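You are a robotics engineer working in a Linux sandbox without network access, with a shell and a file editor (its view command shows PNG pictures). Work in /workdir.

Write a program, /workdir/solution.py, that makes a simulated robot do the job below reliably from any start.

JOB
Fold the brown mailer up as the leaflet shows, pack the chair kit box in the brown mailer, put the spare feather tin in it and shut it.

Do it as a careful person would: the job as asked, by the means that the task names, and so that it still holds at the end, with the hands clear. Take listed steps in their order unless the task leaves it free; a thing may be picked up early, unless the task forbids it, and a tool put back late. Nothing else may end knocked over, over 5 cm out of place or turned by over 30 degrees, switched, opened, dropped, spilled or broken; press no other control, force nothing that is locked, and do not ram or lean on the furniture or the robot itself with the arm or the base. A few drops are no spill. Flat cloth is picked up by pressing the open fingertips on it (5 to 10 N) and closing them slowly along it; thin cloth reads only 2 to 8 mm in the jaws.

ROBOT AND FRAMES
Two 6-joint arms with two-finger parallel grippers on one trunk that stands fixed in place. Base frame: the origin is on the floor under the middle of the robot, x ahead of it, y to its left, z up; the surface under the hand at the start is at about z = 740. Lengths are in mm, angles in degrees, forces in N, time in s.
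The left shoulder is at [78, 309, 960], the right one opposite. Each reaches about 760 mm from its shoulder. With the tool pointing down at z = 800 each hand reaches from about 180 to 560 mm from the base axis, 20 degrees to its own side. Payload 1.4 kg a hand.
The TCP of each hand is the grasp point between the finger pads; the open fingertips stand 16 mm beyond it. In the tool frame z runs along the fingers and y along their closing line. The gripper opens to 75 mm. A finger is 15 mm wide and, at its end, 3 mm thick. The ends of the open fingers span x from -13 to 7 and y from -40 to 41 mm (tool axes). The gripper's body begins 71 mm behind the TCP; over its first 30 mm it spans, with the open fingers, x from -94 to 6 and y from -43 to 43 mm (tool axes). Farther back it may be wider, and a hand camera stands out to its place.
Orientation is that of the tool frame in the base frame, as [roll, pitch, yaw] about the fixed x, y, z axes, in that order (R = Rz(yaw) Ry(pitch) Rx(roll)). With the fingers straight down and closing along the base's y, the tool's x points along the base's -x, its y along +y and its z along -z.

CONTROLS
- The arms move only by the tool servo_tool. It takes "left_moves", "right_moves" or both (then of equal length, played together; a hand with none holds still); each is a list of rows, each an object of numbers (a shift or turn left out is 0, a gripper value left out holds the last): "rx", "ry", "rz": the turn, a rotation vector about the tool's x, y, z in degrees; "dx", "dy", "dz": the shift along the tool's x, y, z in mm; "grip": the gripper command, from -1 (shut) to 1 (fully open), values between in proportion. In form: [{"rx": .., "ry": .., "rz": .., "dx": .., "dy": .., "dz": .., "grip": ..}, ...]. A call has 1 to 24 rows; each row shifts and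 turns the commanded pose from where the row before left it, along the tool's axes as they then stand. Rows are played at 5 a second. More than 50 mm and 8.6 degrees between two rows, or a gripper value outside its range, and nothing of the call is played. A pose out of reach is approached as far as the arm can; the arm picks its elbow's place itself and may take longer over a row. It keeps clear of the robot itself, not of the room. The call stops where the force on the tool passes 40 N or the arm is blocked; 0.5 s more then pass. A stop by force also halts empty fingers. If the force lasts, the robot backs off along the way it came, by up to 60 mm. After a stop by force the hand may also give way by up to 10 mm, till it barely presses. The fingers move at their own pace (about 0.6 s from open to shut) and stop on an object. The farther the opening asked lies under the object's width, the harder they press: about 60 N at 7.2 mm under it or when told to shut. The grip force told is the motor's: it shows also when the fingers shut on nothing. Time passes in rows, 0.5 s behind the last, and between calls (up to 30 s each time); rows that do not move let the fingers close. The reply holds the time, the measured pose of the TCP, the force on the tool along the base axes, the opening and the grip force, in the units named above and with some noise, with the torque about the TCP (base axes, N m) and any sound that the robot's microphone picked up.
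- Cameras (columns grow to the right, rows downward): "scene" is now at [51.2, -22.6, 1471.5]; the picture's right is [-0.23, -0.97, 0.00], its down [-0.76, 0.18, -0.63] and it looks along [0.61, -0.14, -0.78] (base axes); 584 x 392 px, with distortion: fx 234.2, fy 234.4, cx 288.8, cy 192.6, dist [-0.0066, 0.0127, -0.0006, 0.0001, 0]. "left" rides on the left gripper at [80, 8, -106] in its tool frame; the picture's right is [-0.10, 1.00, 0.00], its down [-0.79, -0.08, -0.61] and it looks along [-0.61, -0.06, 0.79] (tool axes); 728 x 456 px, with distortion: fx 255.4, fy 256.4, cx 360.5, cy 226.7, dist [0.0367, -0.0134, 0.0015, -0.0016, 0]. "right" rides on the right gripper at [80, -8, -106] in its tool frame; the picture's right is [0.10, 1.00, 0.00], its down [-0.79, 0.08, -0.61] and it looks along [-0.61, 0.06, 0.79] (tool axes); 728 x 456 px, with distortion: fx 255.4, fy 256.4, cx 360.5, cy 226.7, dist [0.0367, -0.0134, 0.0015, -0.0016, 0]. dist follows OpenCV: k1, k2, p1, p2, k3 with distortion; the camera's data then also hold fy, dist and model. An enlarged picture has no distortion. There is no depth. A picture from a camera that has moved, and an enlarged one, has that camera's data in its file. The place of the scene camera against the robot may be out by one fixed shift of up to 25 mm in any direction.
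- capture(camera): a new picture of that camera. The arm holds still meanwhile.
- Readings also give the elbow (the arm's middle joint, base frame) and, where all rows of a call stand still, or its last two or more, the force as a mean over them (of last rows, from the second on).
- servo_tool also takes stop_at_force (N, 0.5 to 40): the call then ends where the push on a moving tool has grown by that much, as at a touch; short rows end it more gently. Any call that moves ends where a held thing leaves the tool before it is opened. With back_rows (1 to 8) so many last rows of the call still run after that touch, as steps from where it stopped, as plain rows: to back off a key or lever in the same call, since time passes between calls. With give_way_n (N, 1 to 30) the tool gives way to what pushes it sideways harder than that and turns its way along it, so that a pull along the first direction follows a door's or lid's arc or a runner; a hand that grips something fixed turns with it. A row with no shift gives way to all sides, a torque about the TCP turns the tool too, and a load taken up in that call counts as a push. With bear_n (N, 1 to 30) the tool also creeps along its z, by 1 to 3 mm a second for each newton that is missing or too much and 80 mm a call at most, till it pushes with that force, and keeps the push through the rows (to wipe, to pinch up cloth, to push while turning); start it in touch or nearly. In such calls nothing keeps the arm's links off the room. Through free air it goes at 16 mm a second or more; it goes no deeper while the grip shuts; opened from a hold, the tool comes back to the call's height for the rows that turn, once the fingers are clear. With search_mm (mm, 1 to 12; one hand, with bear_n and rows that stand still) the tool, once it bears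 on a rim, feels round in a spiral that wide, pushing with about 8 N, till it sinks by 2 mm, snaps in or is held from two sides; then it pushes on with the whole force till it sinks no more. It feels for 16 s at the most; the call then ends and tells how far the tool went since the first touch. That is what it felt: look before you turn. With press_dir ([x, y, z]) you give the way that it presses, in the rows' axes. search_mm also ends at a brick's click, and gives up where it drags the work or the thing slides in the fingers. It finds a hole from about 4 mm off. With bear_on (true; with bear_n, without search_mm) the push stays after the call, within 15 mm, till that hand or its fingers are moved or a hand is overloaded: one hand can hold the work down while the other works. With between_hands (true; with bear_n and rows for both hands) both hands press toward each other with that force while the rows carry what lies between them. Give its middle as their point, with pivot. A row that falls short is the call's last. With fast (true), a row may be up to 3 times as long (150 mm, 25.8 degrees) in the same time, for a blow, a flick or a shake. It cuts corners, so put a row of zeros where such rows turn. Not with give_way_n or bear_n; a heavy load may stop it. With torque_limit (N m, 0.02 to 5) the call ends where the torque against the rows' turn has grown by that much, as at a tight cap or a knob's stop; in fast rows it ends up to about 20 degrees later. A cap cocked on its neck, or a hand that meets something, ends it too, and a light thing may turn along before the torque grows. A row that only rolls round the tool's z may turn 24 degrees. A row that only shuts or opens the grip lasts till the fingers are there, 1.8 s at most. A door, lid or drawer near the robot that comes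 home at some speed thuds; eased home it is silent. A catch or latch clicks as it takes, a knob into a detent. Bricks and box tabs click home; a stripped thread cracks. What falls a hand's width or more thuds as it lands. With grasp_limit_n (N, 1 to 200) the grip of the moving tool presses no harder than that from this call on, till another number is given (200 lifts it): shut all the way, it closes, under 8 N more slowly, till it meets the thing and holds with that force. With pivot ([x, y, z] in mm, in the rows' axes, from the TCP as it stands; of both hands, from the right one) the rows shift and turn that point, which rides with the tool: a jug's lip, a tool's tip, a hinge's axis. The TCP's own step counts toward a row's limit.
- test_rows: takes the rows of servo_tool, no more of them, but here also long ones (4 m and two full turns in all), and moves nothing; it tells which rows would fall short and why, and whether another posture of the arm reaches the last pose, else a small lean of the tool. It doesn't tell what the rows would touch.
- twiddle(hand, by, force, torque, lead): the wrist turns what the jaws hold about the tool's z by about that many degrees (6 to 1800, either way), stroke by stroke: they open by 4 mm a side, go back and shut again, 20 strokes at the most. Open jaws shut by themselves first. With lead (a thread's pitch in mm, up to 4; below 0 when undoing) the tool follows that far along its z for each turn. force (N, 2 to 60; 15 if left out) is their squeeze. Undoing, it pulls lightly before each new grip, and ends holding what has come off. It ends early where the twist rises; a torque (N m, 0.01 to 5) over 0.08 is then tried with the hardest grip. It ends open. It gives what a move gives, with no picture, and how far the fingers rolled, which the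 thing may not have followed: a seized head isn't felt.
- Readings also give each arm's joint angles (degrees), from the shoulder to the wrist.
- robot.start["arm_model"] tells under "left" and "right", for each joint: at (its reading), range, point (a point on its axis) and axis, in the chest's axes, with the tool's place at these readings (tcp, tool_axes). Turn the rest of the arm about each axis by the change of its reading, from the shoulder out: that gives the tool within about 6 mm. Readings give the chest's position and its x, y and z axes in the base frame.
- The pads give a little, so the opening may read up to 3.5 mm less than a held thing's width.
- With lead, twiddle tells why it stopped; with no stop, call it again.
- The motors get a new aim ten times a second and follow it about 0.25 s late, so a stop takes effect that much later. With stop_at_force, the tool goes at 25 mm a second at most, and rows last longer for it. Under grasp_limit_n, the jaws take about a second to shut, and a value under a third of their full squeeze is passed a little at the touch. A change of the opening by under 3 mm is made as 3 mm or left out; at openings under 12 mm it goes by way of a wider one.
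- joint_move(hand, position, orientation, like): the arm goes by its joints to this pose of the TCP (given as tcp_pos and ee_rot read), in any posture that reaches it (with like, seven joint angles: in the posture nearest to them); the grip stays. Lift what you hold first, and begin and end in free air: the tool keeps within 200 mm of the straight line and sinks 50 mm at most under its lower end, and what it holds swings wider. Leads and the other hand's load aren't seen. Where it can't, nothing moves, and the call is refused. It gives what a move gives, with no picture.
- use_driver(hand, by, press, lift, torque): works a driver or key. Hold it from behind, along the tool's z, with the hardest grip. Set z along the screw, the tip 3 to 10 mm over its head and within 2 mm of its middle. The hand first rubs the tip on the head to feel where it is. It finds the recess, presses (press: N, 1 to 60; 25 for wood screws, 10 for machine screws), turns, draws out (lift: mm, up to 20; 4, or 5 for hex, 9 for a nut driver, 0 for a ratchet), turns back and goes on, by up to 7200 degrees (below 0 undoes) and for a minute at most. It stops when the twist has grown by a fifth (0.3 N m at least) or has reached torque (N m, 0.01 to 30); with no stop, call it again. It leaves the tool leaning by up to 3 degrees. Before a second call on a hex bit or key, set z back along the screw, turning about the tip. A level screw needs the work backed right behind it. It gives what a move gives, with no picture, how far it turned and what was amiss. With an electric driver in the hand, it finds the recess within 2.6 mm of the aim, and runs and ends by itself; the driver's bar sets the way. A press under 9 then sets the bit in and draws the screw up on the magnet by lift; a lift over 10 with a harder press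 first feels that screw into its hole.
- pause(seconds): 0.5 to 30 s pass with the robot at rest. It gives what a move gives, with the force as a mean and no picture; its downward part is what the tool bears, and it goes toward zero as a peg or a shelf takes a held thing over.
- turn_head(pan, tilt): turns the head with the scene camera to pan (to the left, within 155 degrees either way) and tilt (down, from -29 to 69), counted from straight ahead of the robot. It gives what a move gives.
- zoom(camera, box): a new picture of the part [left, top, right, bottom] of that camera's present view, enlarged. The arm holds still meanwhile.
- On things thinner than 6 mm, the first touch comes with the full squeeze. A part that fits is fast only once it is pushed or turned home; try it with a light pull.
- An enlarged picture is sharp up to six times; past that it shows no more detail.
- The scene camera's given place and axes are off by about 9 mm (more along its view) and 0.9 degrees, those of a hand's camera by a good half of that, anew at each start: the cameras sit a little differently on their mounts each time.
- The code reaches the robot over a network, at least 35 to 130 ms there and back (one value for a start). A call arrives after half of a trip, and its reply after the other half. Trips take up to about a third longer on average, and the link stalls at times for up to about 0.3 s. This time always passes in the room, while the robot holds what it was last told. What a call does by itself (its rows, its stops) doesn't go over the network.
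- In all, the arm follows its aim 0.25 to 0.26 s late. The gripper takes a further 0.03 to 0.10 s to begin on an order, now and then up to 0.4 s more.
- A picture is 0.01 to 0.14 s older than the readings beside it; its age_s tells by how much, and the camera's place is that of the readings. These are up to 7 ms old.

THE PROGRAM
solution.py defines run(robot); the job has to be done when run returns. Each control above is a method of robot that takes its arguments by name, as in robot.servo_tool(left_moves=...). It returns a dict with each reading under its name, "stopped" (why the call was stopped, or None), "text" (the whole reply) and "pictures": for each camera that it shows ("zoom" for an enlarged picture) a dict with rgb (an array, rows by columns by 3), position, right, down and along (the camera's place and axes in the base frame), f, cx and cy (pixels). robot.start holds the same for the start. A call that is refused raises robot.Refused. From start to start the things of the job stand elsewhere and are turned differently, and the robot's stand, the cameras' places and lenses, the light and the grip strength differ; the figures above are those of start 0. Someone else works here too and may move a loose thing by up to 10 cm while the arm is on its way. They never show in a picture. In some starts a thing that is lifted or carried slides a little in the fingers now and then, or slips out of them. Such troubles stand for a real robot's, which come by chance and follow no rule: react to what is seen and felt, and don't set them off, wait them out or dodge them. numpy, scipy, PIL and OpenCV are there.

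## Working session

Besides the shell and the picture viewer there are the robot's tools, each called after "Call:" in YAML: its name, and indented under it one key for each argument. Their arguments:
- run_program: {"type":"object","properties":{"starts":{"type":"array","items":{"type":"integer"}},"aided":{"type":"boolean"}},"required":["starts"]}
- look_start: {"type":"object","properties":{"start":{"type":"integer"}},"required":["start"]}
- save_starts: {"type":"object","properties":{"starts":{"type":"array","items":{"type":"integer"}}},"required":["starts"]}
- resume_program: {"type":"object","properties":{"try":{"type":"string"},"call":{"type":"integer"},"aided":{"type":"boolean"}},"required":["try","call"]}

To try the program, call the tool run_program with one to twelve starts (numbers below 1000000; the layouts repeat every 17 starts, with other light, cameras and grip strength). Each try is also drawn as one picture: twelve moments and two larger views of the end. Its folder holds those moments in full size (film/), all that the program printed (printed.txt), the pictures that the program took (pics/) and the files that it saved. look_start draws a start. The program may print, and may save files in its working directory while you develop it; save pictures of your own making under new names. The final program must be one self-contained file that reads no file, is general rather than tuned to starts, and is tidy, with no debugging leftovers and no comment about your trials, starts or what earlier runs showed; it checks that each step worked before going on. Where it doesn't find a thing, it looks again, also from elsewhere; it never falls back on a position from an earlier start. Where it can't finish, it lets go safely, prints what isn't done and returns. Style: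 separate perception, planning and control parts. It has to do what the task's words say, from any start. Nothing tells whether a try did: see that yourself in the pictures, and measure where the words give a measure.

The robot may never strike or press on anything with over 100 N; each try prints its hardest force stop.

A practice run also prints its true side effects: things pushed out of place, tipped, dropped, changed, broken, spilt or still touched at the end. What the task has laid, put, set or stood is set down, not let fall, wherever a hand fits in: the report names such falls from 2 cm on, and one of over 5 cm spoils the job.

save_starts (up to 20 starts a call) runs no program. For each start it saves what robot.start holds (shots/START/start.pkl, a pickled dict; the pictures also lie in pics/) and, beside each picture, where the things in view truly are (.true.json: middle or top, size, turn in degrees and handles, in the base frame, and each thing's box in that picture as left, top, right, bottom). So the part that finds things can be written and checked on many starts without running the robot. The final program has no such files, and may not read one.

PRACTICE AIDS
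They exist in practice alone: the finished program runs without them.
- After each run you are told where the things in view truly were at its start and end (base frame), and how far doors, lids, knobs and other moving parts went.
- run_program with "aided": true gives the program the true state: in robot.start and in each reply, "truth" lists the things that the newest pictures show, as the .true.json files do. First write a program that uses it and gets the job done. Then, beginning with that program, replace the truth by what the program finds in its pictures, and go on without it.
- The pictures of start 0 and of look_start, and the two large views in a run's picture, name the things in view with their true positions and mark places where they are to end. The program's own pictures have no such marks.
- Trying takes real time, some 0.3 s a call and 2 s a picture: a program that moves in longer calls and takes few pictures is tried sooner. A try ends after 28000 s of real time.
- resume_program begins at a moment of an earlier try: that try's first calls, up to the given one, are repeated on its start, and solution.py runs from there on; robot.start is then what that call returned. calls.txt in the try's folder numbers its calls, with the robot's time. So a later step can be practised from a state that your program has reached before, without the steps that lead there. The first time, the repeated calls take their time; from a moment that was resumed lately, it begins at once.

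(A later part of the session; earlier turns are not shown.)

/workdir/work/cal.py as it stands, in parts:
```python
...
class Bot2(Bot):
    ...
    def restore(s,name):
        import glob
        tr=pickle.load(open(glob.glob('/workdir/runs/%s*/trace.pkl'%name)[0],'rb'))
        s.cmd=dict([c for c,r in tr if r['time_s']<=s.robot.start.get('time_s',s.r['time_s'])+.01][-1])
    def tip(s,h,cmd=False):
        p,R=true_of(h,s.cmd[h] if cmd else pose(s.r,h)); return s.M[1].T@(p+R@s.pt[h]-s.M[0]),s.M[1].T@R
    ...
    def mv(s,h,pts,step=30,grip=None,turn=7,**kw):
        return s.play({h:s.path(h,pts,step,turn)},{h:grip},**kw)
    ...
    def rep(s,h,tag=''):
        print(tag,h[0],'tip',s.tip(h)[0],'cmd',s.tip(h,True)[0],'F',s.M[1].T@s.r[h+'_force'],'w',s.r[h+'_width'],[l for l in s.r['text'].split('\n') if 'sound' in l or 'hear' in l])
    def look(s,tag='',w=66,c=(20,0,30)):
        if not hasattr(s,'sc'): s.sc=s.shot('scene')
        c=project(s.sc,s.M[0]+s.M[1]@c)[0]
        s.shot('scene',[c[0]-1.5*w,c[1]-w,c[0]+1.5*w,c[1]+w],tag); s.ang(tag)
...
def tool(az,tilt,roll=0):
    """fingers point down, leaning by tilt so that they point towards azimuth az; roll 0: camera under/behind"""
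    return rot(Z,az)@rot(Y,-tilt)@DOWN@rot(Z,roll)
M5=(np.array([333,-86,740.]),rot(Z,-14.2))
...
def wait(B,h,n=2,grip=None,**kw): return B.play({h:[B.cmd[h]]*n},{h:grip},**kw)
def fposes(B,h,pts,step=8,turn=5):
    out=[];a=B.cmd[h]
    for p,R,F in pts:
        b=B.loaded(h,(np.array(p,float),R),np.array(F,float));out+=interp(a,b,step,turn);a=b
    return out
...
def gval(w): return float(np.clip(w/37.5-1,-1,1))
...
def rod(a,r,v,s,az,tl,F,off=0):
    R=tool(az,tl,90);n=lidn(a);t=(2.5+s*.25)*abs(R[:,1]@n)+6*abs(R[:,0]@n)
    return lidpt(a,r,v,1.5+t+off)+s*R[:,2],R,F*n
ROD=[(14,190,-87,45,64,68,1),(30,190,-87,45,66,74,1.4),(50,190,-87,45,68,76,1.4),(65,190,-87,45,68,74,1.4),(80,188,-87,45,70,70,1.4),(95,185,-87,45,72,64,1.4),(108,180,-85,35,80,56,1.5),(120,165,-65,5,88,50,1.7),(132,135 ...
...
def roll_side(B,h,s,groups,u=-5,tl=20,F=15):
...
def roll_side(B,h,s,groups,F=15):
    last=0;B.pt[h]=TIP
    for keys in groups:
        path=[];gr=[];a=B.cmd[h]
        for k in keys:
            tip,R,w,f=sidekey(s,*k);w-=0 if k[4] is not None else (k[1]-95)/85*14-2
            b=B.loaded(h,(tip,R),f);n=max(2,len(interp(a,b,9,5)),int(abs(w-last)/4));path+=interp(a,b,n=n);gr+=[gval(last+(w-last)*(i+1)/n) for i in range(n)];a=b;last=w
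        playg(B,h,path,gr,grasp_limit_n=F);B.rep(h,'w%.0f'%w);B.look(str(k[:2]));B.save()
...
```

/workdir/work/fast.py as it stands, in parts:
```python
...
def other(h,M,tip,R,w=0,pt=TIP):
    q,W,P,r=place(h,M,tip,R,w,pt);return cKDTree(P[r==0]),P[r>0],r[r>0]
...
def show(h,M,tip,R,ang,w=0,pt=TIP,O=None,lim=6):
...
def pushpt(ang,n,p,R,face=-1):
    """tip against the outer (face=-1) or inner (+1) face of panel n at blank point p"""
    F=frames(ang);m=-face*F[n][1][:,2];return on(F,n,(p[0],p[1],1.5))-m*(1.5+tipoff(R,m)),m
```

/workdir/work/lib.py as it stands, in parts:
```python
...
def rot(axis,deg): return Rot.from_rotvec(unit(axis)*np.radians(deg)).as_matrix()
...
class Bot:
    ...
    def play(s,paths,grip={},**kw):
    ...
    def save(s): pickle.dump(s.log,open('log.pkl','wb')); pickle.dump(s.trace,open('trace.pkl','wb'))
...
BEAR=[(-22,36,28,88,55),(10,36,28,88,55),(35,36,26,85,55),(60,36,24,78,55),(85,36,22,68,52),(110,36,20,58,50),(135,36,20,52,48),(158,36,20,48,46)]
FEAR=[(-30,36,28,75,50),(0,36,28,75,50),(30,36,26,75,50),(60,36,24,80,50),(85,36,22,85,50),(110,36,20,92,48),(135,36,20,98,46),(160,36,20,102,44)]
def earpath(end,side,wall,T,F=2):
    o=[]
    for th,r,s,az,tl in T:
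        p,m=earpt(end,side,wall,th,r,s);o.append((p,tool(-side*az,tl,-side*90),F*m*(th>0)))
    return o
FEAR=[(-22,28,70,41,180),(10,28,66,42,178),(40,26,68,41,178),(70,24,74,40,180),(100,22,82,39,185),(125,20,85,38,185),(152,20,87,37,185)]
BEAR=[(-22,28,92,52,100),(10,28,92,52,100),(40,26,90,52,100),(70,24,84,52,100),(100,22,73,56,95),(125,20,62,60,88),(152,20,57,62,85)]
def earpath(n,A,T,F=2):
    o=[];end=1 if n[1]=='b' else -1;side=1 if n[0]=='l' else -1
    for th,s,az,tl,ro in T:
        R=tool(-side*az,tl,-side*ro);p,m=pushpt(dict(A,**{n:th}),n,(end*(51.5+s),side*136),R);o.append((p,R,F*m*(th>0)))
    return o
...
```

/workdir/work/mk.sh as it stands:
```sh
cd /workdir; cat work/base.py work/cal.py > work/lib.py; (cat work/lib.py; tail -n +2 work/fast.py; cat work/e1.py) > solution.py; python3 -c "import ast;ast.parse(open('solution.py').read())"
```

Call:
resume_program:
  try: "056_start5"
  call: 181
  aided: true

```text
start 5: the program ran to its end; ended at 278 s after 30 calls; force stops 0; side effects: mailer front is still touched; mailer right inner is still touched; picture: runs/063_start5/film.png
truly, at the start (base frame, mm): brown mailer middle [333.0, -86.0, 741.0], turned -104.0 degrees; chair kit box middle [415.0, 236.0, 751.0], turned 153.0 degrees; brown mailer inside top [337.0, -87.0, 743.0], turned -104.0 degrees; spare feather tin middle [224.0, 109.0, 749.0], turned 68.0 degrees; brown mailer front wall middle [252.0, -66.0, 741.0], turned to 0.0 degrees (shut 90.0, open 0.0); brown mailer back wall middle [415.0, -107.0, 741.0], turned to -0.0 degrees (shut 90.0, open 0.0); brown mailer left inner wall middle [384.0, 114.0, 741.0], turned to -0.0 degrees (shut 90.0, open 0.0); brown mailer right outer wall middle [300.0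, -218.0, 741.0], turned to -0.0 degrees (shut 90.0, open 0.0); brown mailer right front ear middle [223.0, -185.0, 741.0], turned to -0.0 degrees (shut 90.0, open 0.0); brown mailer right back ear middle [383.0, -225.0, 741.0], turned to 0.0 degrees (shut 90.0, open 0.0); brown mailer left wall top middle [375.0, 81.0, 741.0], turned to -0.0 degrees (shut 90.0, open 0.0); brown mailer right wall top middle [291.0, -253.0, 741.0], turned to -0.0 degrees (shut 90.0, open 0.0); brown mailer left outer wall middle [366.0, 46.0, 741.0], turned to -0.0 degrees (shut 90.0, open 0.0); brown mailer left front ear middle [283.0, 53.0, 741.0], turned to -0.0 degrees (shut 90.0, open 0.0); brown mailer left back ear middle [443.0, 13.0, 741.0], turned to 0.0 degrees (shut 90.0, open 0.0); brown mailer lid middle [495.0, -127.0, 741.0], turned to -0.0 degrees (shut 90.0, open 0.0)
truly, at the end (base frame, mm): brown mailer middle [337.0, -143.0, 741.0], turned -90.0 degrees; chair kit box middle [415.0, 236.0, 751.0], turned 153.0 degrees; brown mailer inside top [341.0, -143.0, 743.0], turned -90.0 degrees; spare feather tin middle [224.0, 109.0, 749.0], turned 68.0 degrees; brown mailer right inner wall middle [338.0, -254.0, 814.0], turned to 61.4 degrees (shut 90.0, open 0.0); brown mailer front wall middle [286.0, -144.0, 774.0], turned to 90.0 degrees (shut 90.0, open 0.0); brown mailer right wall top middle [339.0, -284.0, 798.0], turned to 40.1 degrees (shut 90.0, open 0.0); brown mailer right front ear middle [309.0, -245.0, 773.0], turned to 86.6 degrees (shut 90.0, open 0.0); brown mailer left front ear middle [284.0, -21.0, 773.0], turned to -1.2 degrees (shut 90.0, open 0.0); brown mailer right outer wall middle [339.0, -265.0, 768.0], turned to 55.0 degrees (shut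 90.0, open 0.0); brown mailer right back ear middle [386.0, -248.0, 779.0], turned to 75.8 degrees (shut 90.0, open 0.0); brown mailer left outer wall middle [336.0, -7.0, 742.0], turned to 0.7 degrees (shut 90.0, open 0.0); brown mailer back wall middle [405.0, -143.0, 770.0], turned to 60.5 degrees (shut 90.0, open 0.0); brown mailer right lid wing middle [441.0, -258.0, 844.0], turned to 14.0 degrees (shut 90.0, open 0.0); brown mailer left back ear middle [404.0, -20.0, 768.0], turned to -1.1 degrees (shut 90.0, open 0.0); brown mailer left wall top middle [336.0, 28.0, 742.0], turned to 1.0 degrees (shut 90.0, open 0.0)
truly, parts that move: brown mailer front wall turns from 90 (shut) to 0 (open) degrees: 0 at the start, 0 to 90.7 on the way, 90 at the end; brown mailer back wall turns from 90 (shut) to 0 (open) degrees: -0 at the start, -0 to 60.5 on the way, 60.5 at the end; brown mailer left inner wall turns from 90 (shut) to 0 (open) degrees: -0 at the start, -0 to 0.5 on the way, 0.5 at the end; brown mailer right outer wall turns from 90 (shut) to 0 (open) degrees: -0 at the start, -0 to 90.4 on the way, 55 at the end; brown mailer right front ear turns from 90 (shut) to 0 (open) degrees: -0 at the start, -0 to 90.1 on the way, 86.6 at the end; brown mailer right back ear turns from 90 (shut) to 0 (open) degrees: 0 at the start, 0 to 90.1 on the way, 75.8 at the end; brown mailer left wall top turns from 90 (shut) to 0 (open) degrees: -0 at the start, -0 to 1.3 on the way, 1 at the end; brown mailer right wall top turns from 90 (shut) to 0 (open) degrees: -0 at the start, -0 to 75 on the way, 40.1 at the end
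held M[339.0, -146.0, 741.0] -90.0 t0 fw=68 bw=58 rbe=76 rlwg=14 lfe=-1 lbe=-1 rfe=80 lwt=1
clamp l tip [-54.6  41.4  34.6] cmd [-54.  45.  32.] F [ 0.1 -1.3  1. ] w 2.2 []
clamped M[336.0, -147.0, 742.0] -90.0 t0 fw=90 lfe=-1 rbe=76 rlwg=14 rfe=80 bw=58 lwt=1 lbe=-1
tipped M[336.0, -142.0, 750.0] -90.0 t5 fw=86 lfe=-1 rbe=76 low=2 rlwg=14 rfe=80 bw=58 lwt=1 lbe=-1
in r tip [  -9.3 -220.9    5.4] cmd [  -8. -221.    9.] F [ 1.1 -2.3 -0.6] w 0.0 []
 l tip [-52.9  46.6  33. ] cmd [-59.8  63.8   7.9] F [-1.5  3.5  8.4] w 2.2 []
down M[336.0, -142.0, 741.0] -90.0 t0 riw=3 fw=91 rwt=3 lfe=-1 row=5 low=1 bw=58 rfe=80 lwt=1 lbe=-1 rbe=76 liw=0
w0 r tip [  -6.8 -141.4  110.4] cmd [  -6.  -141.7  113.6] F [ 2.9 -6.3 -2.2] w 0.0 []
(66, 12) M[337.0, -143.0, 741.0] -89.0 t0 riw=7 fw=90 rwt=8 lfe=-1 row=64 rfe=88 rbe=76 low=1 rlwg=14 bw=58 lwt=1 lbe=-1
w56 r tip [ -6.7 -96.2  92.6] cmd [ -8.6 -96.5  90.2] F [ 0.7 -1.5  0.9] w 55.8 []
(86, 40) M[337.0, -143.0, 741.0] -89.0 t0 riw=13 rwt=18 fw=90 row=90 rfe=90 lfe=-1 rbe=90 low=1 rlwg=14 bw=58 lwt=1 lbe=-1
w60 r tip [ -6.8 -79.3  55.5] cmd [ -9.3 -83.1  50.7] F [-0.4 -0.1  2. ] w 60.8 []
(86, 95) M[337.0, -143.0, 741.0] -89.0 t0 rwt=54 riw=40 row=90 rfe=90 fw=90 rbe=90 lfe=-1 low=1 rlwg=14 bw=59 lwt=1 lbe=-1
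w28 r tip [ -4.5 -88.2  32.6] cmd [ -5.  -89.2  30.3] F [-3.7 -0.7  6. ] w 28.8 []
(87, 145) M[337.0, -143.0, 741.0] -89.0 t0 riw=77 row=89 rfe=89 rwt=75 fw=90 rbe=90 lfe=-1 low=1 bw=60 rlwg=14 lbe=-1 lwt=1
w-2 r tip [ -4.8 -95.4  29.1] cmd [ -5.  -99.9  24.6] F [-5.7 -2.1  6.2] w 11.5 []
(90, 180) M[337.0, -143.0, 741.0] -89.0 t0 riw=106 row=90 rfe=90 rwt=70 fw=90 rbe=90 lfe=-1 low=1 bw=60 rlwg=14 lbe=-1 lwt=1
 r tip [ -4.1 -96.9  29.1] cmd [ -5.  -99.9  24.6] F [-0.2  0.4  6.2] w 8.6 []
shut M[338.0, -143.0, 741.0] -89.0 t0 riw=112 row=90 rfe=90 rwt=68 fw=90 rbe=90 lfe=-1 low=1 bw=60 rlwg=14 lbe=-1 lwt=1
open M[338.0, -143.0, 741.0] -89.0 t0 row=89 riw=103 rfe=89 rwt=62 fw=90 rbe=89 lfe=-1 low=1 bw=60 rlwg=14 lbe=-1 lwt=1
free M[337.0, -143.0, 741.0] -90.0 t0 riw=61 fw=90 rwt=40 rfe=87 lfe=-1 row=55 rbe=76 low=1 bw=60 rlwg=14 lbe=-1 lwt=1
```

```bash
cd /workdir
sed -n 182,212p runs/063_start5/calls.txt | tr '\n' ';'; cat >> work/cal.py <<'E'
SIDEK=[[(6,4,46,58,0,1.5,-8,12),(22,8,46,62,0,1.5,-8,10),(45,10,42,66,0,1.5,-8,10),(66,10,32,66,0,1.5,-5,12)],
 [(88,12,22,64,10,3,-5,15),(90,40,20,54,30,4,-5)],[(90,70,19,44,44,4,-5),(90,100,19,34,46,4,-5)],[(89,122,26,22,None,2,-5),(89,145,36,10,None,0,-5)],[(89,165,42,0,None,0,-5),(90,180,44,-4,None,0,-5)]]
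E
cat > work/e1.py <<'E'
def run(robot):
    B=Bot2(robot,M5);B.restore('063');h='right';L='left';B.M=(np.array([337,-143,740.]),rot(Z,0))
    roll_side(B,h,-1,SIDEK,15)
    wait(B,h,5,-1,grasp_limit_n=25);B.rep(h);B.look('shut');B.save()
    wait(B,h,4,gval(30));B.look('open');t,R=B.tip(h,True);B.mv(h,[t-70*R[:,2]]);B.look('free');B.save()
E
bash work/mk.sh
```

```text
182 242.6 s capture;183 242.7 s zoom;184 245.1 s servo_tool;185 246.3 s servo_tool;186 247.3 s servo_tool;187 249.0 s servo_tool;188 252.0 s servo_tool;189 252.1 s zoom;190 253.3 s servo_tool;191 253.4 s zoom;192 254.7 s servo_tool;193 256.5 s servo_tool;194 259.2 s servo_tool;195 259.3 s zoom;196 263.5 s servo_tool;197 263.6 s zoom;198 267.1 s servo_tool;199 267.1 s zoom;200 269.0 s servo_tool;201 269.1 s zoom;202 271.1 s servo_tool;203 271.3 s zoom;204 273.3 s servo_tool;205 273.4 s zoom;206 275.0 s servo_tool;207 275.1 s zoom;208 276.8 s servo_tool;209 276.9 s zoom;210 278.1 s servo_tool;211 278.2 s zoom;
```

Call:
resume_program:
  try: "063_start5"
  call: 195
  aided: true

```text
start 5: the program ran to its end; ended at 278 s after 17 calls; force stops 0; side effects: mailer front is still touched; mailer right inner is still touched; picture: runs/064_start5/film.png
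truly, at the start (base frame, mm): brown mailer middle [333.0, -86.0, 741.0], turned -104.0 degrees; chair kit box middle [415.0, 236.0, 751.0], turned 153.0 degrees; brown mailer inside top [337.0, -87.0, 743.0], turned -104.0 degrees; spare feather tin middle [224.0, 109.0, 749.0], turned 68.0 degrees; brown mailer front wall middle [252.0, -66.0, 741.0], turned to 0.0 degrees (shut 90.0, open 0.0); brown mailer back wall middle [415.0, -107.0, 741.0], turned to -0.0 degrees (shut 90.0, open 0.0); brown mailer left inner wall middle [384.0, 114.0, 741.0], turned to -0.0 degrees (shut 90.0, open 0.0); brown mailer right outer wall middle [300.0, -218.0, 741.0], turned to -0.0 degrees (shut 90.0, open 0.0); brown mailer right front ear middle [223.0, -185.0, 741.0], turned to -0.0 degrees (shut 90.0, open 0.0); brown mailer right back ear middle [383.0, -225.0, 741.0], turned to 0.0 degrees (shut 90.0, open 0.0); brown mailer left wall top middle [375.0, 81.0, 741.0], turned to -0.0 degrees (shut 90.0, open 0.0); brown mailer right wall top middle [291.0, -253.0, 741.0], turned to -0.0 degrees (shut 90.0, open 0.0); brown mailer left outer wall middle [366.0, 46.0, 741.0], turned to -0.0 degrees (shut 90.0, open 0.0); brown mailer left front ear middle [283.0, 53.0, 741.0], turned to -0.0 degrees (shut 90.0, open 0.0); brown mailer left back ear middle [443.0, 13.0, 741.0], turned to 0.0 degrees (shut 90.0, open 0.0); brown mailer lid middle [495.0, -127.0, 741.0], turned to -0.0 degrees (shut 90.0, open 0.0)
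truly, at the end (base frame, mm): brown mailer middle [337.0, -143.0, 741.0], turned -89.0 degrees; chair kit box middle [415.0, 236.0, 751.0], turned 153.0 degrees; brown mailer inside top [341.0, -143.0, 743.0], turned -89.0 degrees; spare feather tin middle [224.0, 109.0, 749.0], turned 68.0 degrees; brown mailer right inner wall middle [338.0, -249.0, 814.0], turned to 63.0 degrees (shut 90.0, open 0.0); brown mailer front wall middle [286.0, -143.0, 774.0], turned to 90.4 degrees (shut 90.0, open 0.0); brown mailer right wall top middle [338.0, -279.0, 801.0], turned to 39.5 degrees (shut 90.0, open 0.0); brown mailer right front ear middle [309.0, -244.0, 772.0], turned to 87.2 degrees (shut 90.0, open 0.0); brown mailer left front ear middle [284.0, -21.0, 773.0], turned to -1.2 degrees (shut 90.0, open 0.0); brown mailer right outer wall middle [338.0, -263.0, 769.0], turned to 58.7 degrees (shut 90.0, open 0.0); brown mailer right back ear middle [386.0, -248.0, 779.0], turned to 75.8 degrees (shut 90.0, open 0.0); brown mailer left outer wall middle [335.0, -7.0, 742.0], turned to 0.6 degrees (shut 90.0, open 0.0); brown mailer back wall middle [405.0, -142.0, 770.0], turned to 60.0 degrees (shut 90.0, open 0.0); brown mailer right lid wing middle [442.0, -257.0, 844.0], turned to 14.0 degrees (shut 90.0, open 0.0); brown mailer left back ear middle [403.0, -19.0, 768.0], turned to -1.1 degrees (shut 90.0, open 0.0); brown mailer left wall top middle [335.0, 29.0, 742.0], turned to 1.0 degrees (shut 90.0, open 0.0)
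truly, parts that move: brown mailer front wall turns from 90 (shut) to 0 (open) degrees: 0 at the start, 0 to 90.7 on the way, 90.4 at the end; brown mailer back wall turns from 90 (shut) to 0 (open) degrees: -0 at the start, -0 to 60.1 on the way, 60 at the end; brown mailer left inner wall turns from 90 (shut) to 0 (open) degrees: -0 at the start, -0 to 0.5 on the way, 0.5 at the end; brown mailer right outer wall turns from 90 (shut) to 0 (open) degrees: -0 at the start, -0 to 90.4 on the way, 58.7 at the end; brown mailer right front ear turns from 90 (shut) to 0 (open) degrees: -0 at the start, -0 to 90.3 on the way, 87.2 at the end; brown mailer right back ear turns from 90 (shut) to 0 (open) degrees: 0 at the start, 0 to 90.5 on the way, 75.8 at the end; brown mailer left wall top turns from 90 (shut) to 0 (open) degrees: -0 at the start, -0 to 1.3 on the way, 1 at the end; brown mailer right wall top turns from 90 (shut) to 0 (open) degrees: -0 at the start, -0 to 72.5 on the way, 39.5 at the end
w0 r tip [  -7.4 -140.7   96. ] cmd [  -6.1 -140.    99.6] F [ 1.5 -3.1 -2. ] w 0.0 []
(66, 10) M[337.0, -143.0, 741.0] -89.0 t0 riw=6 rwt=7 fw=90 lfe=-1 row=66 rfe=88 rbe=76 low=1 rlwg=14 bw=58 lwt=1 lbe=-1
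w30 r tip [ -6.2 -96.1  79.8] cmd [-11.4 -92.6  73.5] F [-1.6 -6.1  4.6] w 29.9 []
(90, 40) M[337.0, -143.0, 741.0] -89.0 t0 rwt=26 riw=12 fw=90 row=90 rfe=90 lfe=-1 rbe=90 low=1 rlwg=14 bw=58 lwt=1 lbe=-1
w46 r tip [ -5.5 -93.2  53.3] cmd [ -11.5 -100.2   44.8] F [ 0.2 -0.2  2.1] w 44.6 []
(90, 100) M[337.0, -143.0, 741.0] -89.0 t0 rwt=56 row=90 riw=49 rfe=90 fw=90 rbe=90 lfe=-1 low=1 rlwg=14 bw=59 lbe=-1 lwt=1
w24 r tip [ -4.  -93.3  38.3] cmd [ -5.  -90.3  35.8] F [-4.8 -1.5  0.3] w 22.7 []
(89, 145) M[337.0, -143.0, 741.0] -89.0 t0 rwt=72 riw=84 row=89 rfe=89 fw=90 rbe=90 lfe=-1 low=1 rlwg=14 bw=60 lbe=-1 lwt=1
w-2 r tip [ -2.9 -98.7  32. ] cmd [ -5.  -99.9  22.9] F [-4.9 -3.2 13.1] w 12.2 []
(90, 180) M[337.0, -143.0, 741.0] -89.0 t0 riw=107 row=90 rwt=69 rfe=90 fw=90 rbe=90 lfe=-1 low=1 bw=60 rlwg=14 lbe=-1 lwt=1
 r tip [ -2.9 -99.9  31.9] cmd [ -5.  -99.9  22.9] F [-3.4 -2.4 11.8] w 9.7 []
shut M[337.0, -143.0, 741.0] -89.0 t0 riw=112 row=90 rwt=68 rfe=90 fw=90 rbe=90 lfe=-1 low=1 rlwg=14 bw=60 lbe=-1 lwt=1
open M[337.0, -143.0, 741.0] -89.0 t0 riw=101 row=89 rfe=89 rwt=62 fw=90 rbe=89 lfe=-1 low=1 bw=60 rlwg=14 lbe=-1 lwt=1
free M[337.0, -143.0, 741.0] -89.0 t0 riw=63 fw=90 rwt=40 rfe=87 lfe=-1 row=59 rbe=76 low=1 bw=60 rlwg=14 lbe=-1 lwt=1
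```

```bash
cd /workdir
sed -n 132,146p runs/052_start5/calls.txt | tr '\n' ';'; cd work; cat > t.py <<'E'
from fast import *
M=(np.array([340,-144,740.]),rot(Z,1));h='right'
O=other('left',M,[0,158,3],tool(-90,24,-90))
for a,l,fw,r,az,tl in((140,0,75,90,88,38),(152,0,75,80,88,38),(160,-10,65,70,88,36),(168,-22,58,64,88,34),(174,-30,55,60,88,34)):
    A=dict(bw=a,l=l,fw=fw,rwg=14,rbe=-8,lbe=-8);R=tool(az,tl,90)
    p,m=pushpt(A,'bw' if r<65 else 'l',(51.5+r,-55),R);print(a,p,show(h,M,p,R,A,O=O), show('left',M,[0,158,3],tool(-90,24,-90),A,lim=10))
E
python3 t.py
```

```text
132 179.7 s servo_tool;133 179.8 s zoom;134 181.4 s servo_tool;135 184.4 s servo_tool;136 185.5 s servo_tool;137 188.3 s servo_tool;138 191.4 s servo_tool;139 191.5 s zoom;140 194.4 s servo_tool;141 194.5 s zoom;142 196.9 s servo_tool;143 197.0 s zoom;144 201.1 s servo_tool;145 202.3 s servo_tool;146 202.4 s zoom;140 [-13.4 -55.   64.1] r50 b50 l/f+ 1@0 l/f- -0@0 other 231 r65 b60 low/f+ -1@0 low/f- 0@0 lwt/f+ 5@2 lwt/f- 8@3 table/f+ 2@0 table/f- 3@0
152 [-16.6 -55.   43.9] r50 b47 l/f+ 1@-0 l/f- -0@-0 other 235 r65 b60 low/f+ -1@0 low/f- 0@0 lwt/f+ 5@2 lwt/f- 8@3 table/f+ 2@0 table/f- 3@0
160 [-11.1 -55.   31. ] r51 b52 bw/f+ 6@0 bw/f- 4@0 l/f+ 1@0 l/f- 0@0 other 234 r65 b60 low/f+ -1@0 low/f- 0@0 lwt/f+ 5@2 lwt/f- 8@3 table/f+ 2@0 table/f- 3@0
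168 [-10.3 -55.   18.7] r51 b53 bw/f+ 2@0 bw/f- 1@0 l/f+ -0@0 l/f- -1@0 other 234 r65 b60 low/f+ -1@0 low/f- 0@0 lwt/f+ 5@2 lwt/f- 8@3 table/f+ 2@0 table/f- 3@0
174 [ -7.8 -55.   11.2] r51 b56 bw/f+ 1@0 bw/f- 0@0 l/f+ 1@0 l/f- -0@0 other 236 r65 b60 low/f+ -1@0 low/f- 0@0 lwt/f+ 5@2 lwt/f- 8@3 table/f+ 2@0 table/f- 3@0
```

```bash
cd /workdir; cat > work/e1.py <<'E'
def run(robot):
    B=Bot2(robot,M5);B.restore('052');h='right';L='left';B.M=(np.array([340,-144,740.]),rot(Z,1))
    def key(a,r,F):
        R=tool(88,36,90);p,m=pushpt(dict(bw=a),'bw',(51.5+r,-55),R);return p,R,F*m
    for k in((150,78,4),(158,68,6),(166,62,8),(172,60,11)):
        B.play({h:fposes(B,h,[key(*k)],8)});B.rep(h);B.look(k[0]);B.save()
    wait(B,h,10);B.look('held')
    B.play({h:fposes(B,h,[key(160,66,0),key(140,85,0)]+[rod(*k[:-1],0) for k in ROD[7:3:-1]+[(72,)+ROD[3][1:]]],25)});t,R=B.tip(h);B.mv(h,[t-90*R[:,2]]);B.look('back');B.save()
    robot.pause(seconds=10);B.look('10s')
E
bash work/mk.sh
```

```text
(no output)
```

Call:
resume_program:
  try: "052_start5"
  call: 143
  aided: true

```text
start 5: the program ran to its end; ended at 221 s after 16 calls; force stops 0; side effects: mailer left side is still touched; picture: runs/065_start5/film.png
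truly, at the start (base frame, mm): brown mailer middle [333.0, -86.0, 741.0], turned -104.0 degrees; chair kit box middle [415.0, 236.0, 751.0], turned 153.0 degrees; brown mailer inside top [337.0, -87.0, 743.0], turned -104.0 degrees; spare feather tin middle [224.0, 109.0, 749.0], turned 68.0 degrees; brown mailer front wall middle [252.0, -66.0, 741.0], turned to 0.0 degrees (shut 90.0, open 0.0); brown mailer back wall middle [415.0, -107.0, 741.0], turned to -0.0 degrees (shut 90.0, open 0.0); brown mailer left inner wall middle [384.0, 114.0, 741.0], turned to -0.0 degrees (shut 90.0, open 0.0); brown mailer right outer wall middle [300.0, -218.0, 741.0], turned to -0.0 degrees (shut 90.0, open 0.0); brown mailer right front ear middle [223.0, -185.0, 741.0], turned to -0.0 degrees (shut 90.0, open 0.0); brown mailer right back ear middle [383.0, -225.0, 741.0], turned to 0.0 degrees (shut 90.0, open 0.0); brown mailer left wall top middle [375.0, 81.0, 741.0], turned to -0.0 degrees (shut 90.0, open 0.0); brown mailer right wall top middle [291.0, -253.0, 741.0], turned to -0.0 degrees (shut 90.0, open 0.0); brown mailer left outer wall middle [366.0, 46.0, 741.0], turned to -0.0 degrees (shut 90.0, open 0.0); brown mailer left front ear middle [283.0, 53.0, 741.0], turned to -0.0 degrees (shut 90.0, open 0.0); brown mailer left back ear middle [443.0, 13.0, 741.0], turned to 0.0 degrees (shut 90.0, open 0.0); brown mailer lid middle [495.0, -127.0, 741.0], turned to -0.0 degrees (shut 90.0, open 0.0)
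truly, at the end (base frame, mm): brown mailer middle [339.0, -145.0, 741.0], turned -89.0 degrees; chair kit box middle [415.0, 236.0, 751.0], turned 153.0 degrees; brown mailer inside top [343.0, -145.0, 743.0], turned -89.0 degrees; spare feather tin middle [224.0, 109.0, 749.0], turned 68.0 degrees; brown mailer left wall top middle [338.0, 27.0, 741.0], turned to 1.3 degrees (shut 90.0, open 0.0); brown mailer left outer wall middle [338.0, -9.0, 741.0], turned to -0.1 degrees (shut 90.0, open 0.0); brown mailer left inner wall middle [337.0, 62.0, 742.0], turned to 0.5 degrees (shut 90.0, open 0.0); brown mailer left back ear middle [400.0, -25.0, 773.0], turned to -29.1 degrees (shut 90.0, open 0.0); brown mailer left front ear middle [270.0, -23.0, 768.0], turned to -1.2 degrees (shut 90.0, open 0.0); brown mailer right lid wing middle [384.0, -260.0, 856.0], turned to 11.3 degrees (shut 90.0, open 0.0); brown mailer left lid wing middle [386.0, -29.0, 856.0], turned to 0.9 degrees (shut 90.0, open 0.0); brown mailer tuck flap middle [384.0, -145.0, 935.0], turned to 1.0 degrees (shut 90.0, open 0.0); brown mailer lid middle [388.0, -145.0, 856.0], turned to 1.5 degrees (shut 90.0, open 0.0); brown mailer right back ear middle [402.0, -264.0, 773.0], turned to -29.1 degrees (shut 90.0, open 0.0); brown mailer back wall middle [390.0, -145.0, 774.0], turned to 91.0 degrees (shut 90.0, open 0.0); brown mailer front wall middle [271.0, -146.0, 769.0], turned to 59.4 degrees (shut 90.0, open 0.0)
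truly, parts that move: brown mailer front wall turns from 90 (shut) to 0 (open) degrees: 0 at the start, 0 to 135.1 on the way, 59.4 at the end; brown mailer back wall turns from 90 (shut) to 0 (open) degrees: -0 at the start, -0.1 to 157.2 on the way, 91 at the end; brown mailer left inner wall turns from 90 (shut) to 0 (open) degrees: -0 at the start, -0.1 to 0.6 on the way, 0.5 at the end; brown mailer right outer wall turns from 90 (shut) to 0 (open) degrees: -0 at the start, -0 to 0.9 on the way, 0.7 at the end; brown mailer right front ear turns from 90 (shut) to 0 (open) degrees: -0 at the start, -1.4 to 0.8 on the way, -1.3 at the end; brown mailer right back ear turns from 90 (shut) to 0 (open) degrees: 0 at the start, -57.6 to 1.2 on the way, -29.1 at the end; brown mailer left wall top turns from 90 (shut) to 0 (open) degrees: -0 at the start, -0.1 to 1.3 on the way, 1.3 at the end; brown mailer right wall top turns from 90 (shut) to 0 (open) degrees: -0 at the start, -0.2 to -0 on the way, -0.1 at the end
 r tip [ -8.4 -47.5  51.6] cmd [-27.3 -57.   38.3] F [ 3.5 -1.   5.1] w 0.0 []
150 M[340.0, -144.0, 741.0] -89.0 t0 lwt=1 liw=0 lbe=-10 l=8 rlwg=14 lfe=-1 bw=141 fw=75 llwg=1 rbe=-10 rfe=-1
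 r tip [-11.1 -47.2  45.3] cmd [-27.6 -58.7  21. ] F [-0.8 -3.1 12.4] w 0.0 []
158 M[340.0, -144.0, 741.0] -89.0 t0 lwt=1 liw=0 lbe=-17 l=12 rlwg=10 bw=145 lfe=-1 fw=72 llwg=1 rbe=-17 rfe=-1
 r tip [-12.1 -46.3  39.5] cmd [-26.3 -60.7   6.7] F [-1.  -6.1 19.9] w 0.0 []
166 M[340.0, -144.0, 741.0] -89.0 t0 lwt=1 liw=0 lbe=-24 l=13 rlwg=7 bw=148 llwg=1 lfe=-1 fw=62 rbe=-24 rfe=-1
 r tip [-13.7 -46.3  35.2] cmd [-27.1 -63.7  -5.1] F [-0.  -5.8 23.4] w 0.0 []
172 M[340.0, -144.0, 741.0] -89.0 t0 lwt=1 liw=0 lbe=-32 l=15 rlwg=7 bw=150 llwg=1 rbe=-32 fw=52 lfe=-1 rfe=-1
held M[340.0, -144.0, 741.0] -89.0 t0 lwt=1 liw=0 lbe=-58 l=7 rlwg=7 bw=157 rbe=-58 llwg=1 fw=46 lfe=-1 rfe=-1
back M[339.0, -145.0, 741.0] -89.0 t0 lwt=1 liw=0 lbe=-29 lfe=-1 rlwg=11 llwg=1 tf=1 l=2 rbe=-29 bw=91 fw=59
10s M[339.0, -145.0, 741.0] -89.0 t0 lwt=1 liw=0 lbe=-29 lfe=-1 rlwg=11 llwg=1 tf=1 l=2 rbe=-29 bw=91 fw=59
```

```bash
cd /workdir; cat > work/e1.py <<'E'
def run(robot):
    B=Bot2(robot,M5);B.restore('052');h='right';L='left';B.M=(np.array([340,-144,740.]),rot(Z,1))
    for T in (6,24,60):
        if T>6: B.play({h:fposes(B,h,[rod(*k) for k in ROD[5:]],20)})
        B.look('at')
        for i in range(1+T//31): robot.pause(seconds=min(T,30))
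        B.look('held %d'%T)
        B.play({h:fposes(B,h,[rod(*k[:-1],0) for k in ROD[:3:-1]+[(66,)+ROD[3][1:]]],25)});B.look('back');B.save()
E
bash work/mk.sh
```

```text
(no output)
```

Call:
resume_program:
  try: "052_start5"
  call: 143
  aided: true

```text
start 5: the program ran to its end; ended at 310 s after 19 calls; force stops 0; side effects: mailer left side is still touched; picture: runs/066_start5/film.png
truly, at the start (base frame, mm): brown mailer middle [333.0, -86.0, 741.0], turned -104.0 degrees; chair kit box middle [415.0, 236.0, 751.0], turned 153.0 degrees; brown mailer inside top [337.0, -87.0, 743.0], turned -104.0 degrees; spare feather tin middle [224.0, 109.0, 749.0], turned 68.0 degrees; brown mailer front wall middle [252.0, -66.0, 741.0], turned to 0.0 degrees (shut 90.0, open 0.0); brown mailer back wall middle [415.0, -107.0, 741.0], turned to -0.0 degrees (shut 90.0, open 0.0); brown mailer left inner wall middle [384.0, 114.0, 741.0], turned to -0.0 degrees (shut 90.0, open 0.0); brown mailer right outer wall middle [300.0, -218.0, 741.0], turned to -0.0 degrees (shut 90.0, open 0.0); brown mailer right front ear middle [223.0, -185.0, 741.0], turned to -0.0 degrees (shut 90.0, open 0.0); brown mailer right back ear middle [383.0, -225.0, 741.0], turned to 0.0 degrees (shut 90.0, open 0.0); brown mailer left wall top middle [375.0, 81.0, 741.0], turned to -0.0 degrees (shut 90.0, open 0.0); brown mailer right wall top middle [291.0, -253.0, 741.0], turned to -0.0 degrees (shut 90.0, open 0.0); brown mailer left outer wall middle [366.0, 46.0, 741.0], turned to -0.0 degrees (shut 90.0, open 0.0); brown mailer left front ear middle [283.0, 53.0, 741.0], turned to -0.0 degrees (shut 90.0, open 0.0); brown mailer left back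 ear middle [443.0, 13.0, 741.0], turned to 0.0 degrees (shut 90.0, open 0.0); brown mailer lid middle [495.0, -127.0, 741.0], turned to -0.0 degrees (shut 90.0, open 0.0)
truly, at the end (base frame, mm): brown mailer middle [335.0, -148.0, 741.0], turned -91.0 degrees; chair kit box middle [415.0, 236.0, 751.0], turned 153.0 degrees; brown mailer inside top [339.0, -148.0, 743.0], turned -91.0 degrees; spare feather tin middle [224.0, 109.0, 749.0], turned 68.0 degrees; brown mailer left wall top middle [338.0, 24.0, 741.0], turned to 1.3 degrees (shut 90.0, open 0.0); brown mailer left outer wall middle [337.0, -12.0, 741.0], turned to -0.1 degrees (shut 90.0, open 0.0); brown mailer left inner wall middle [338.0, 59.0, 742.0], turned to 0.5 degrees (shut 90.0, open 0.0); brown mailer left back ear middle [394.0, -27.0, 772.0], turned to -8.2 degrees (shut 90.0, open 0.0); brown mailer left front ear middle [275.0, -24.0, 771.0], turned to -1.1 degrees (shut 90.0, open 0.0); brown mailer tuck flap middle [390.0, -149.0, 935.0], turned to 0.8 degrees (shut 90.0, open 0.0); brown mailer lid middle [391.0, -149.0, 856.0], turned to 4.4 degrees (shut 90.0, open 0.0); brown mailer left lid wing middle [392.0, -33.0, 856.0], turned to 0.8 degrees (shut 90.0, open 0.0); brown mailer right lid wing middle [383.0, -264.0, 856.0], turned to 12.9 degrees (shut 90.0, open 0.0); brown mailer back wall middle [389.0, -149.0, 774.0], turned to 86.0 degrees (shut 90.0, open 0.0); brown mailer right back ear middle [390.0, -271.0, 772.0], turned to -8.2 degrees (shut 90.0, open 0.0); brown mailer front wall middle [273.0, -147.0, 772.0], turned to 71.6 degrees (shut 90.0, open 0.0)
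truly, parts that move: brown mailer front wall turns from 90 (shut) to 0 (open) degrees: 0 at the start, 0 to 74.7 on the way, 71.6 at the end; brown mailer back wall turns from 90 (shut) to 0 (open) degrees: -0 at the start, -0 to 144.6 on the way, 86 at the end; brown mailer left inner wall turns from 90 (shut) to 0 (open) degrees: -0 at the start, -0 to 0.5 on the way, 0.5 at the end; brown mailer right outer wall turns from 90 (shut) to 0 (open) degrees: -0 at the start, -0 to -0 on the way, -0 at the end; brown mailer right front ear turns from 90 (shut) to 0 (open) degrees: -0 at the start, -1.2 to -0 on the way, -1.2 at the end; brown mailer right back ear turns from 90 (shut) to 0 (open) degrees: 0 at the start, -19.3 to 0 on the way, -8.2 at the end; brown mailer left wall top turns from 90 (shut) to 0 (open) degrees: -0 at the start, -0 to 1.3 on the way, 1.3 at the end; brown mailer right wall top turns from 90 (shut) to 0 (open) degrees: -0 at the start, -0 to -0 on the way, -0 at the end
at M[340.0, -144.0, 741.0] -89.0 t0 lwt=1 liw=0 lbe=-7 l=8 rlwg=14 lfe=-1 bw=141 llwg=1 fw=75 rbe=-7 rfe=-1
held 6 M[340.0, -145.0, 741.0] -89.0 t0 lwt=1 liw=0 lbe=-11 l=7 rlwg=14 lfe=-1 bw=142 fw=75 llwg=1 rbe=-11 rfe=-1
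back M[337.0, -146.0, 741.0] -90.0 t0 lwt=1 liw=0 lbe=-1 lfe=-1 tf=1 l=1 rlwg=14 llwg=1 bw=82 rbe=-1 fw=75
at M[337.0, -146.0, 741.0] -90.0 t0 lwt=1 liw=0 lbe=-7 l=17 rlwg=14 lfe=-1 fw=75 llwg=1 bw=140 rfe=-1 rbe=-7
held 24 M[336.0, -146.0, 741.0] -90.0 t0 lwt=1 liw=0 lbe=-16 l=12 rlwg=14 fw=73 lfe=-1 llwg=1 bw=144 rfe=-1 rbe=-16
back M[336.0, -147.0, 741.0] -91.0 t0 lwt=1 liw=0 lbe=-4 lfe=-1 tf=1 l=4 llwg=1 rlwg=13 bw=85 fw=73 rbe=-4
at M[336.0, -147.0, 741.0] -91.0 t0 lwt=1 liw=0 lbe=-8 l=14 rlwg=13 lfe=-1 fw=73 llwg=1 bw=141 rfe=-1 rbe=-8
held 60 M[335.0, -148.0, 741.0] -91.0 t0 lwt=1 liw=0 lbe=-19 l=12 rlwg=13 fw=72 lfe=-1 llwg=1 bw=145 rfe=-1 rbe=-19
back M[335.0, -148.0, 741.0] -91.0 t0 lwt=1 liw=0 lbe=-8 lfe=-1 tf=1 l=4 llwg=1 rlwg=13 bw=86 rbe=-8 fw=72
```

```bash
cd /workdir
sed -n 144,163p runs/066_start5/calls.txt | tr '\n' ';'; cd work; cat > t.py <<'E'
from fast import *
import lib;lib.pushpt=pushpt
M=(np.array([336,-147,740.]),rot(Z,0));h='right'
O=other('left',M,[-52,45,32],tool(-90,20));A=dict(bw=85,fw=90,rwg=14)
for n,T in(('rfe',FEAR),('rbe',BEAR)):
    for k,(p,R,F) in zip(T,earpath(n,A,T)):print(k[0],p,show(h,M,p,R,dict(A,**{n:max(0,k[0])}),O=O))
    A[n]=90
for R in (tool(90,50,90),tool(100,45,100),tool(110,40,130),tool(124,38,154)):
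  for a in (60,94):
    p,m=pushpt(dict(A,bw=a),'bw',(51.5+50,-88),R);print(p,show(h,M,p,R,dict(A,bw=max(a,72)),O=O))
E
python3 t.py
```

```text
144 197.1 s capture;145 197.3 s zoom;146 203.9 s pause;147 204.0 s zoom;148 207.8 s servo_tool;149 207.9 s zoom;150 212.0 s servo_tool;151 212.1 s zoom;152 236.7 s pause;153 236.8 s zoom;154 240.8 s servo_tool;155 240.9 s zoom;156 244.9 s servo_tool;157 245.0 s zoom;158 275.6 s pause;159 306.2 s pause;160 306.4 s zoom;161 310.2 s servo_tool;162 310.3 s zoom;-22 [ -68.8 -131.8   29.5] r26 b11 other 115
10 [ -50.9 -136.4   29.5] r27 b23 rfe/f+ -0@-0 rfe/f- 2@-0 other 115
40 [ -33.2 -131.6   27.5] r30 b45 rfe/f+ 0@-0 rfe/f- 1@-0 other 104
70 [ -19.7 -117.8   25.5] r35 b69 rfe/f+ 0@-0 rfe/f- 0@-0 other 87
100 [ -14.9 -100.    23.5] r39 b85 rfe/f+ 1@0 rfe/f- 0@0 other 69
125 [-18.4 -84.5  21.5] r38 b89 rfe/f+ 2@-0 rfe/f- -0@-0 other 56
152 [-30.  -70.7  21.5] r35 b83 fw/f- 3@48 rfe/f+ 2@0 rfe/f- 0@0 other 45
-22 [  74.  -130.7   27.6] r26 b99 other 179
10 [  54.6 -136.7   29.3] r27 b99 rbe/f+ -0@0 rbe/f- 0@0 other 187
40 [  35.9 -132.    29. ] r33 b93 rbe/f+ 0@-0 rbe/f- 1@-0 other 184
70 [  21.8 -117.6   28.2] r38 b68 rbe/f+ -0@0 rbe/f- 1@0 other 170
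100 [ 17.4 -97.4  26.6] r32 b46 rbe/f+ 0@-0 rbe/f- 1@-0 other 158
125 [ 21.9 -82.1  24.2] r29 b36 rbe/f+ -0@-0 rbe/f- 1@-0 rwg/body 6 other 147
152 [ 32.  -70.6  23.3] r30 b41 rbe/f+ -0@-0 rbe/f- 1@-0 rwg/body 1 other 136
[ 82.8 -88.   41.2] r37 b99 bw/f+ 5@23 rbe/f+ 5@23 rwg/f+ -1@81 rwg/body -1 other 154
[ 55.1 -88.   51.9] r39 b99 bw/f+ 0@0 bw/f- 0@-0 l/f+ 5@12 rbe/f+ 1@17 rbe/f- 1@17 rwg/f+ 4@23 rwg/f- 6@24 other 138
[ 82.8 -88.   41.1] r27 b99 rwg/body 1 other 144
[ 55.1 -88.   51.9] r30 b99 bw/f+ 0@-0 bw/f- -0@-0 l/f+ 6@12 rbe/f+ 3@13 rbe/f- 2@12 rwg/f+ 6@19 other 136
[ 82.7 -88.   41.2] r20 b99 other 111
[ 55.3 -88.   51.9] r24 b99 bw/f+ 1@-0 bw/f- 0@-0 l/f+ 6@12 rbe/f- 5@12 other 104
[ 83.  -88.   41.1] r9 b99 other 93
[ 54.9 -88.   51.9] r15 b99 bw/f+ 1@-0 bw/f- 0@-0 other 79
```

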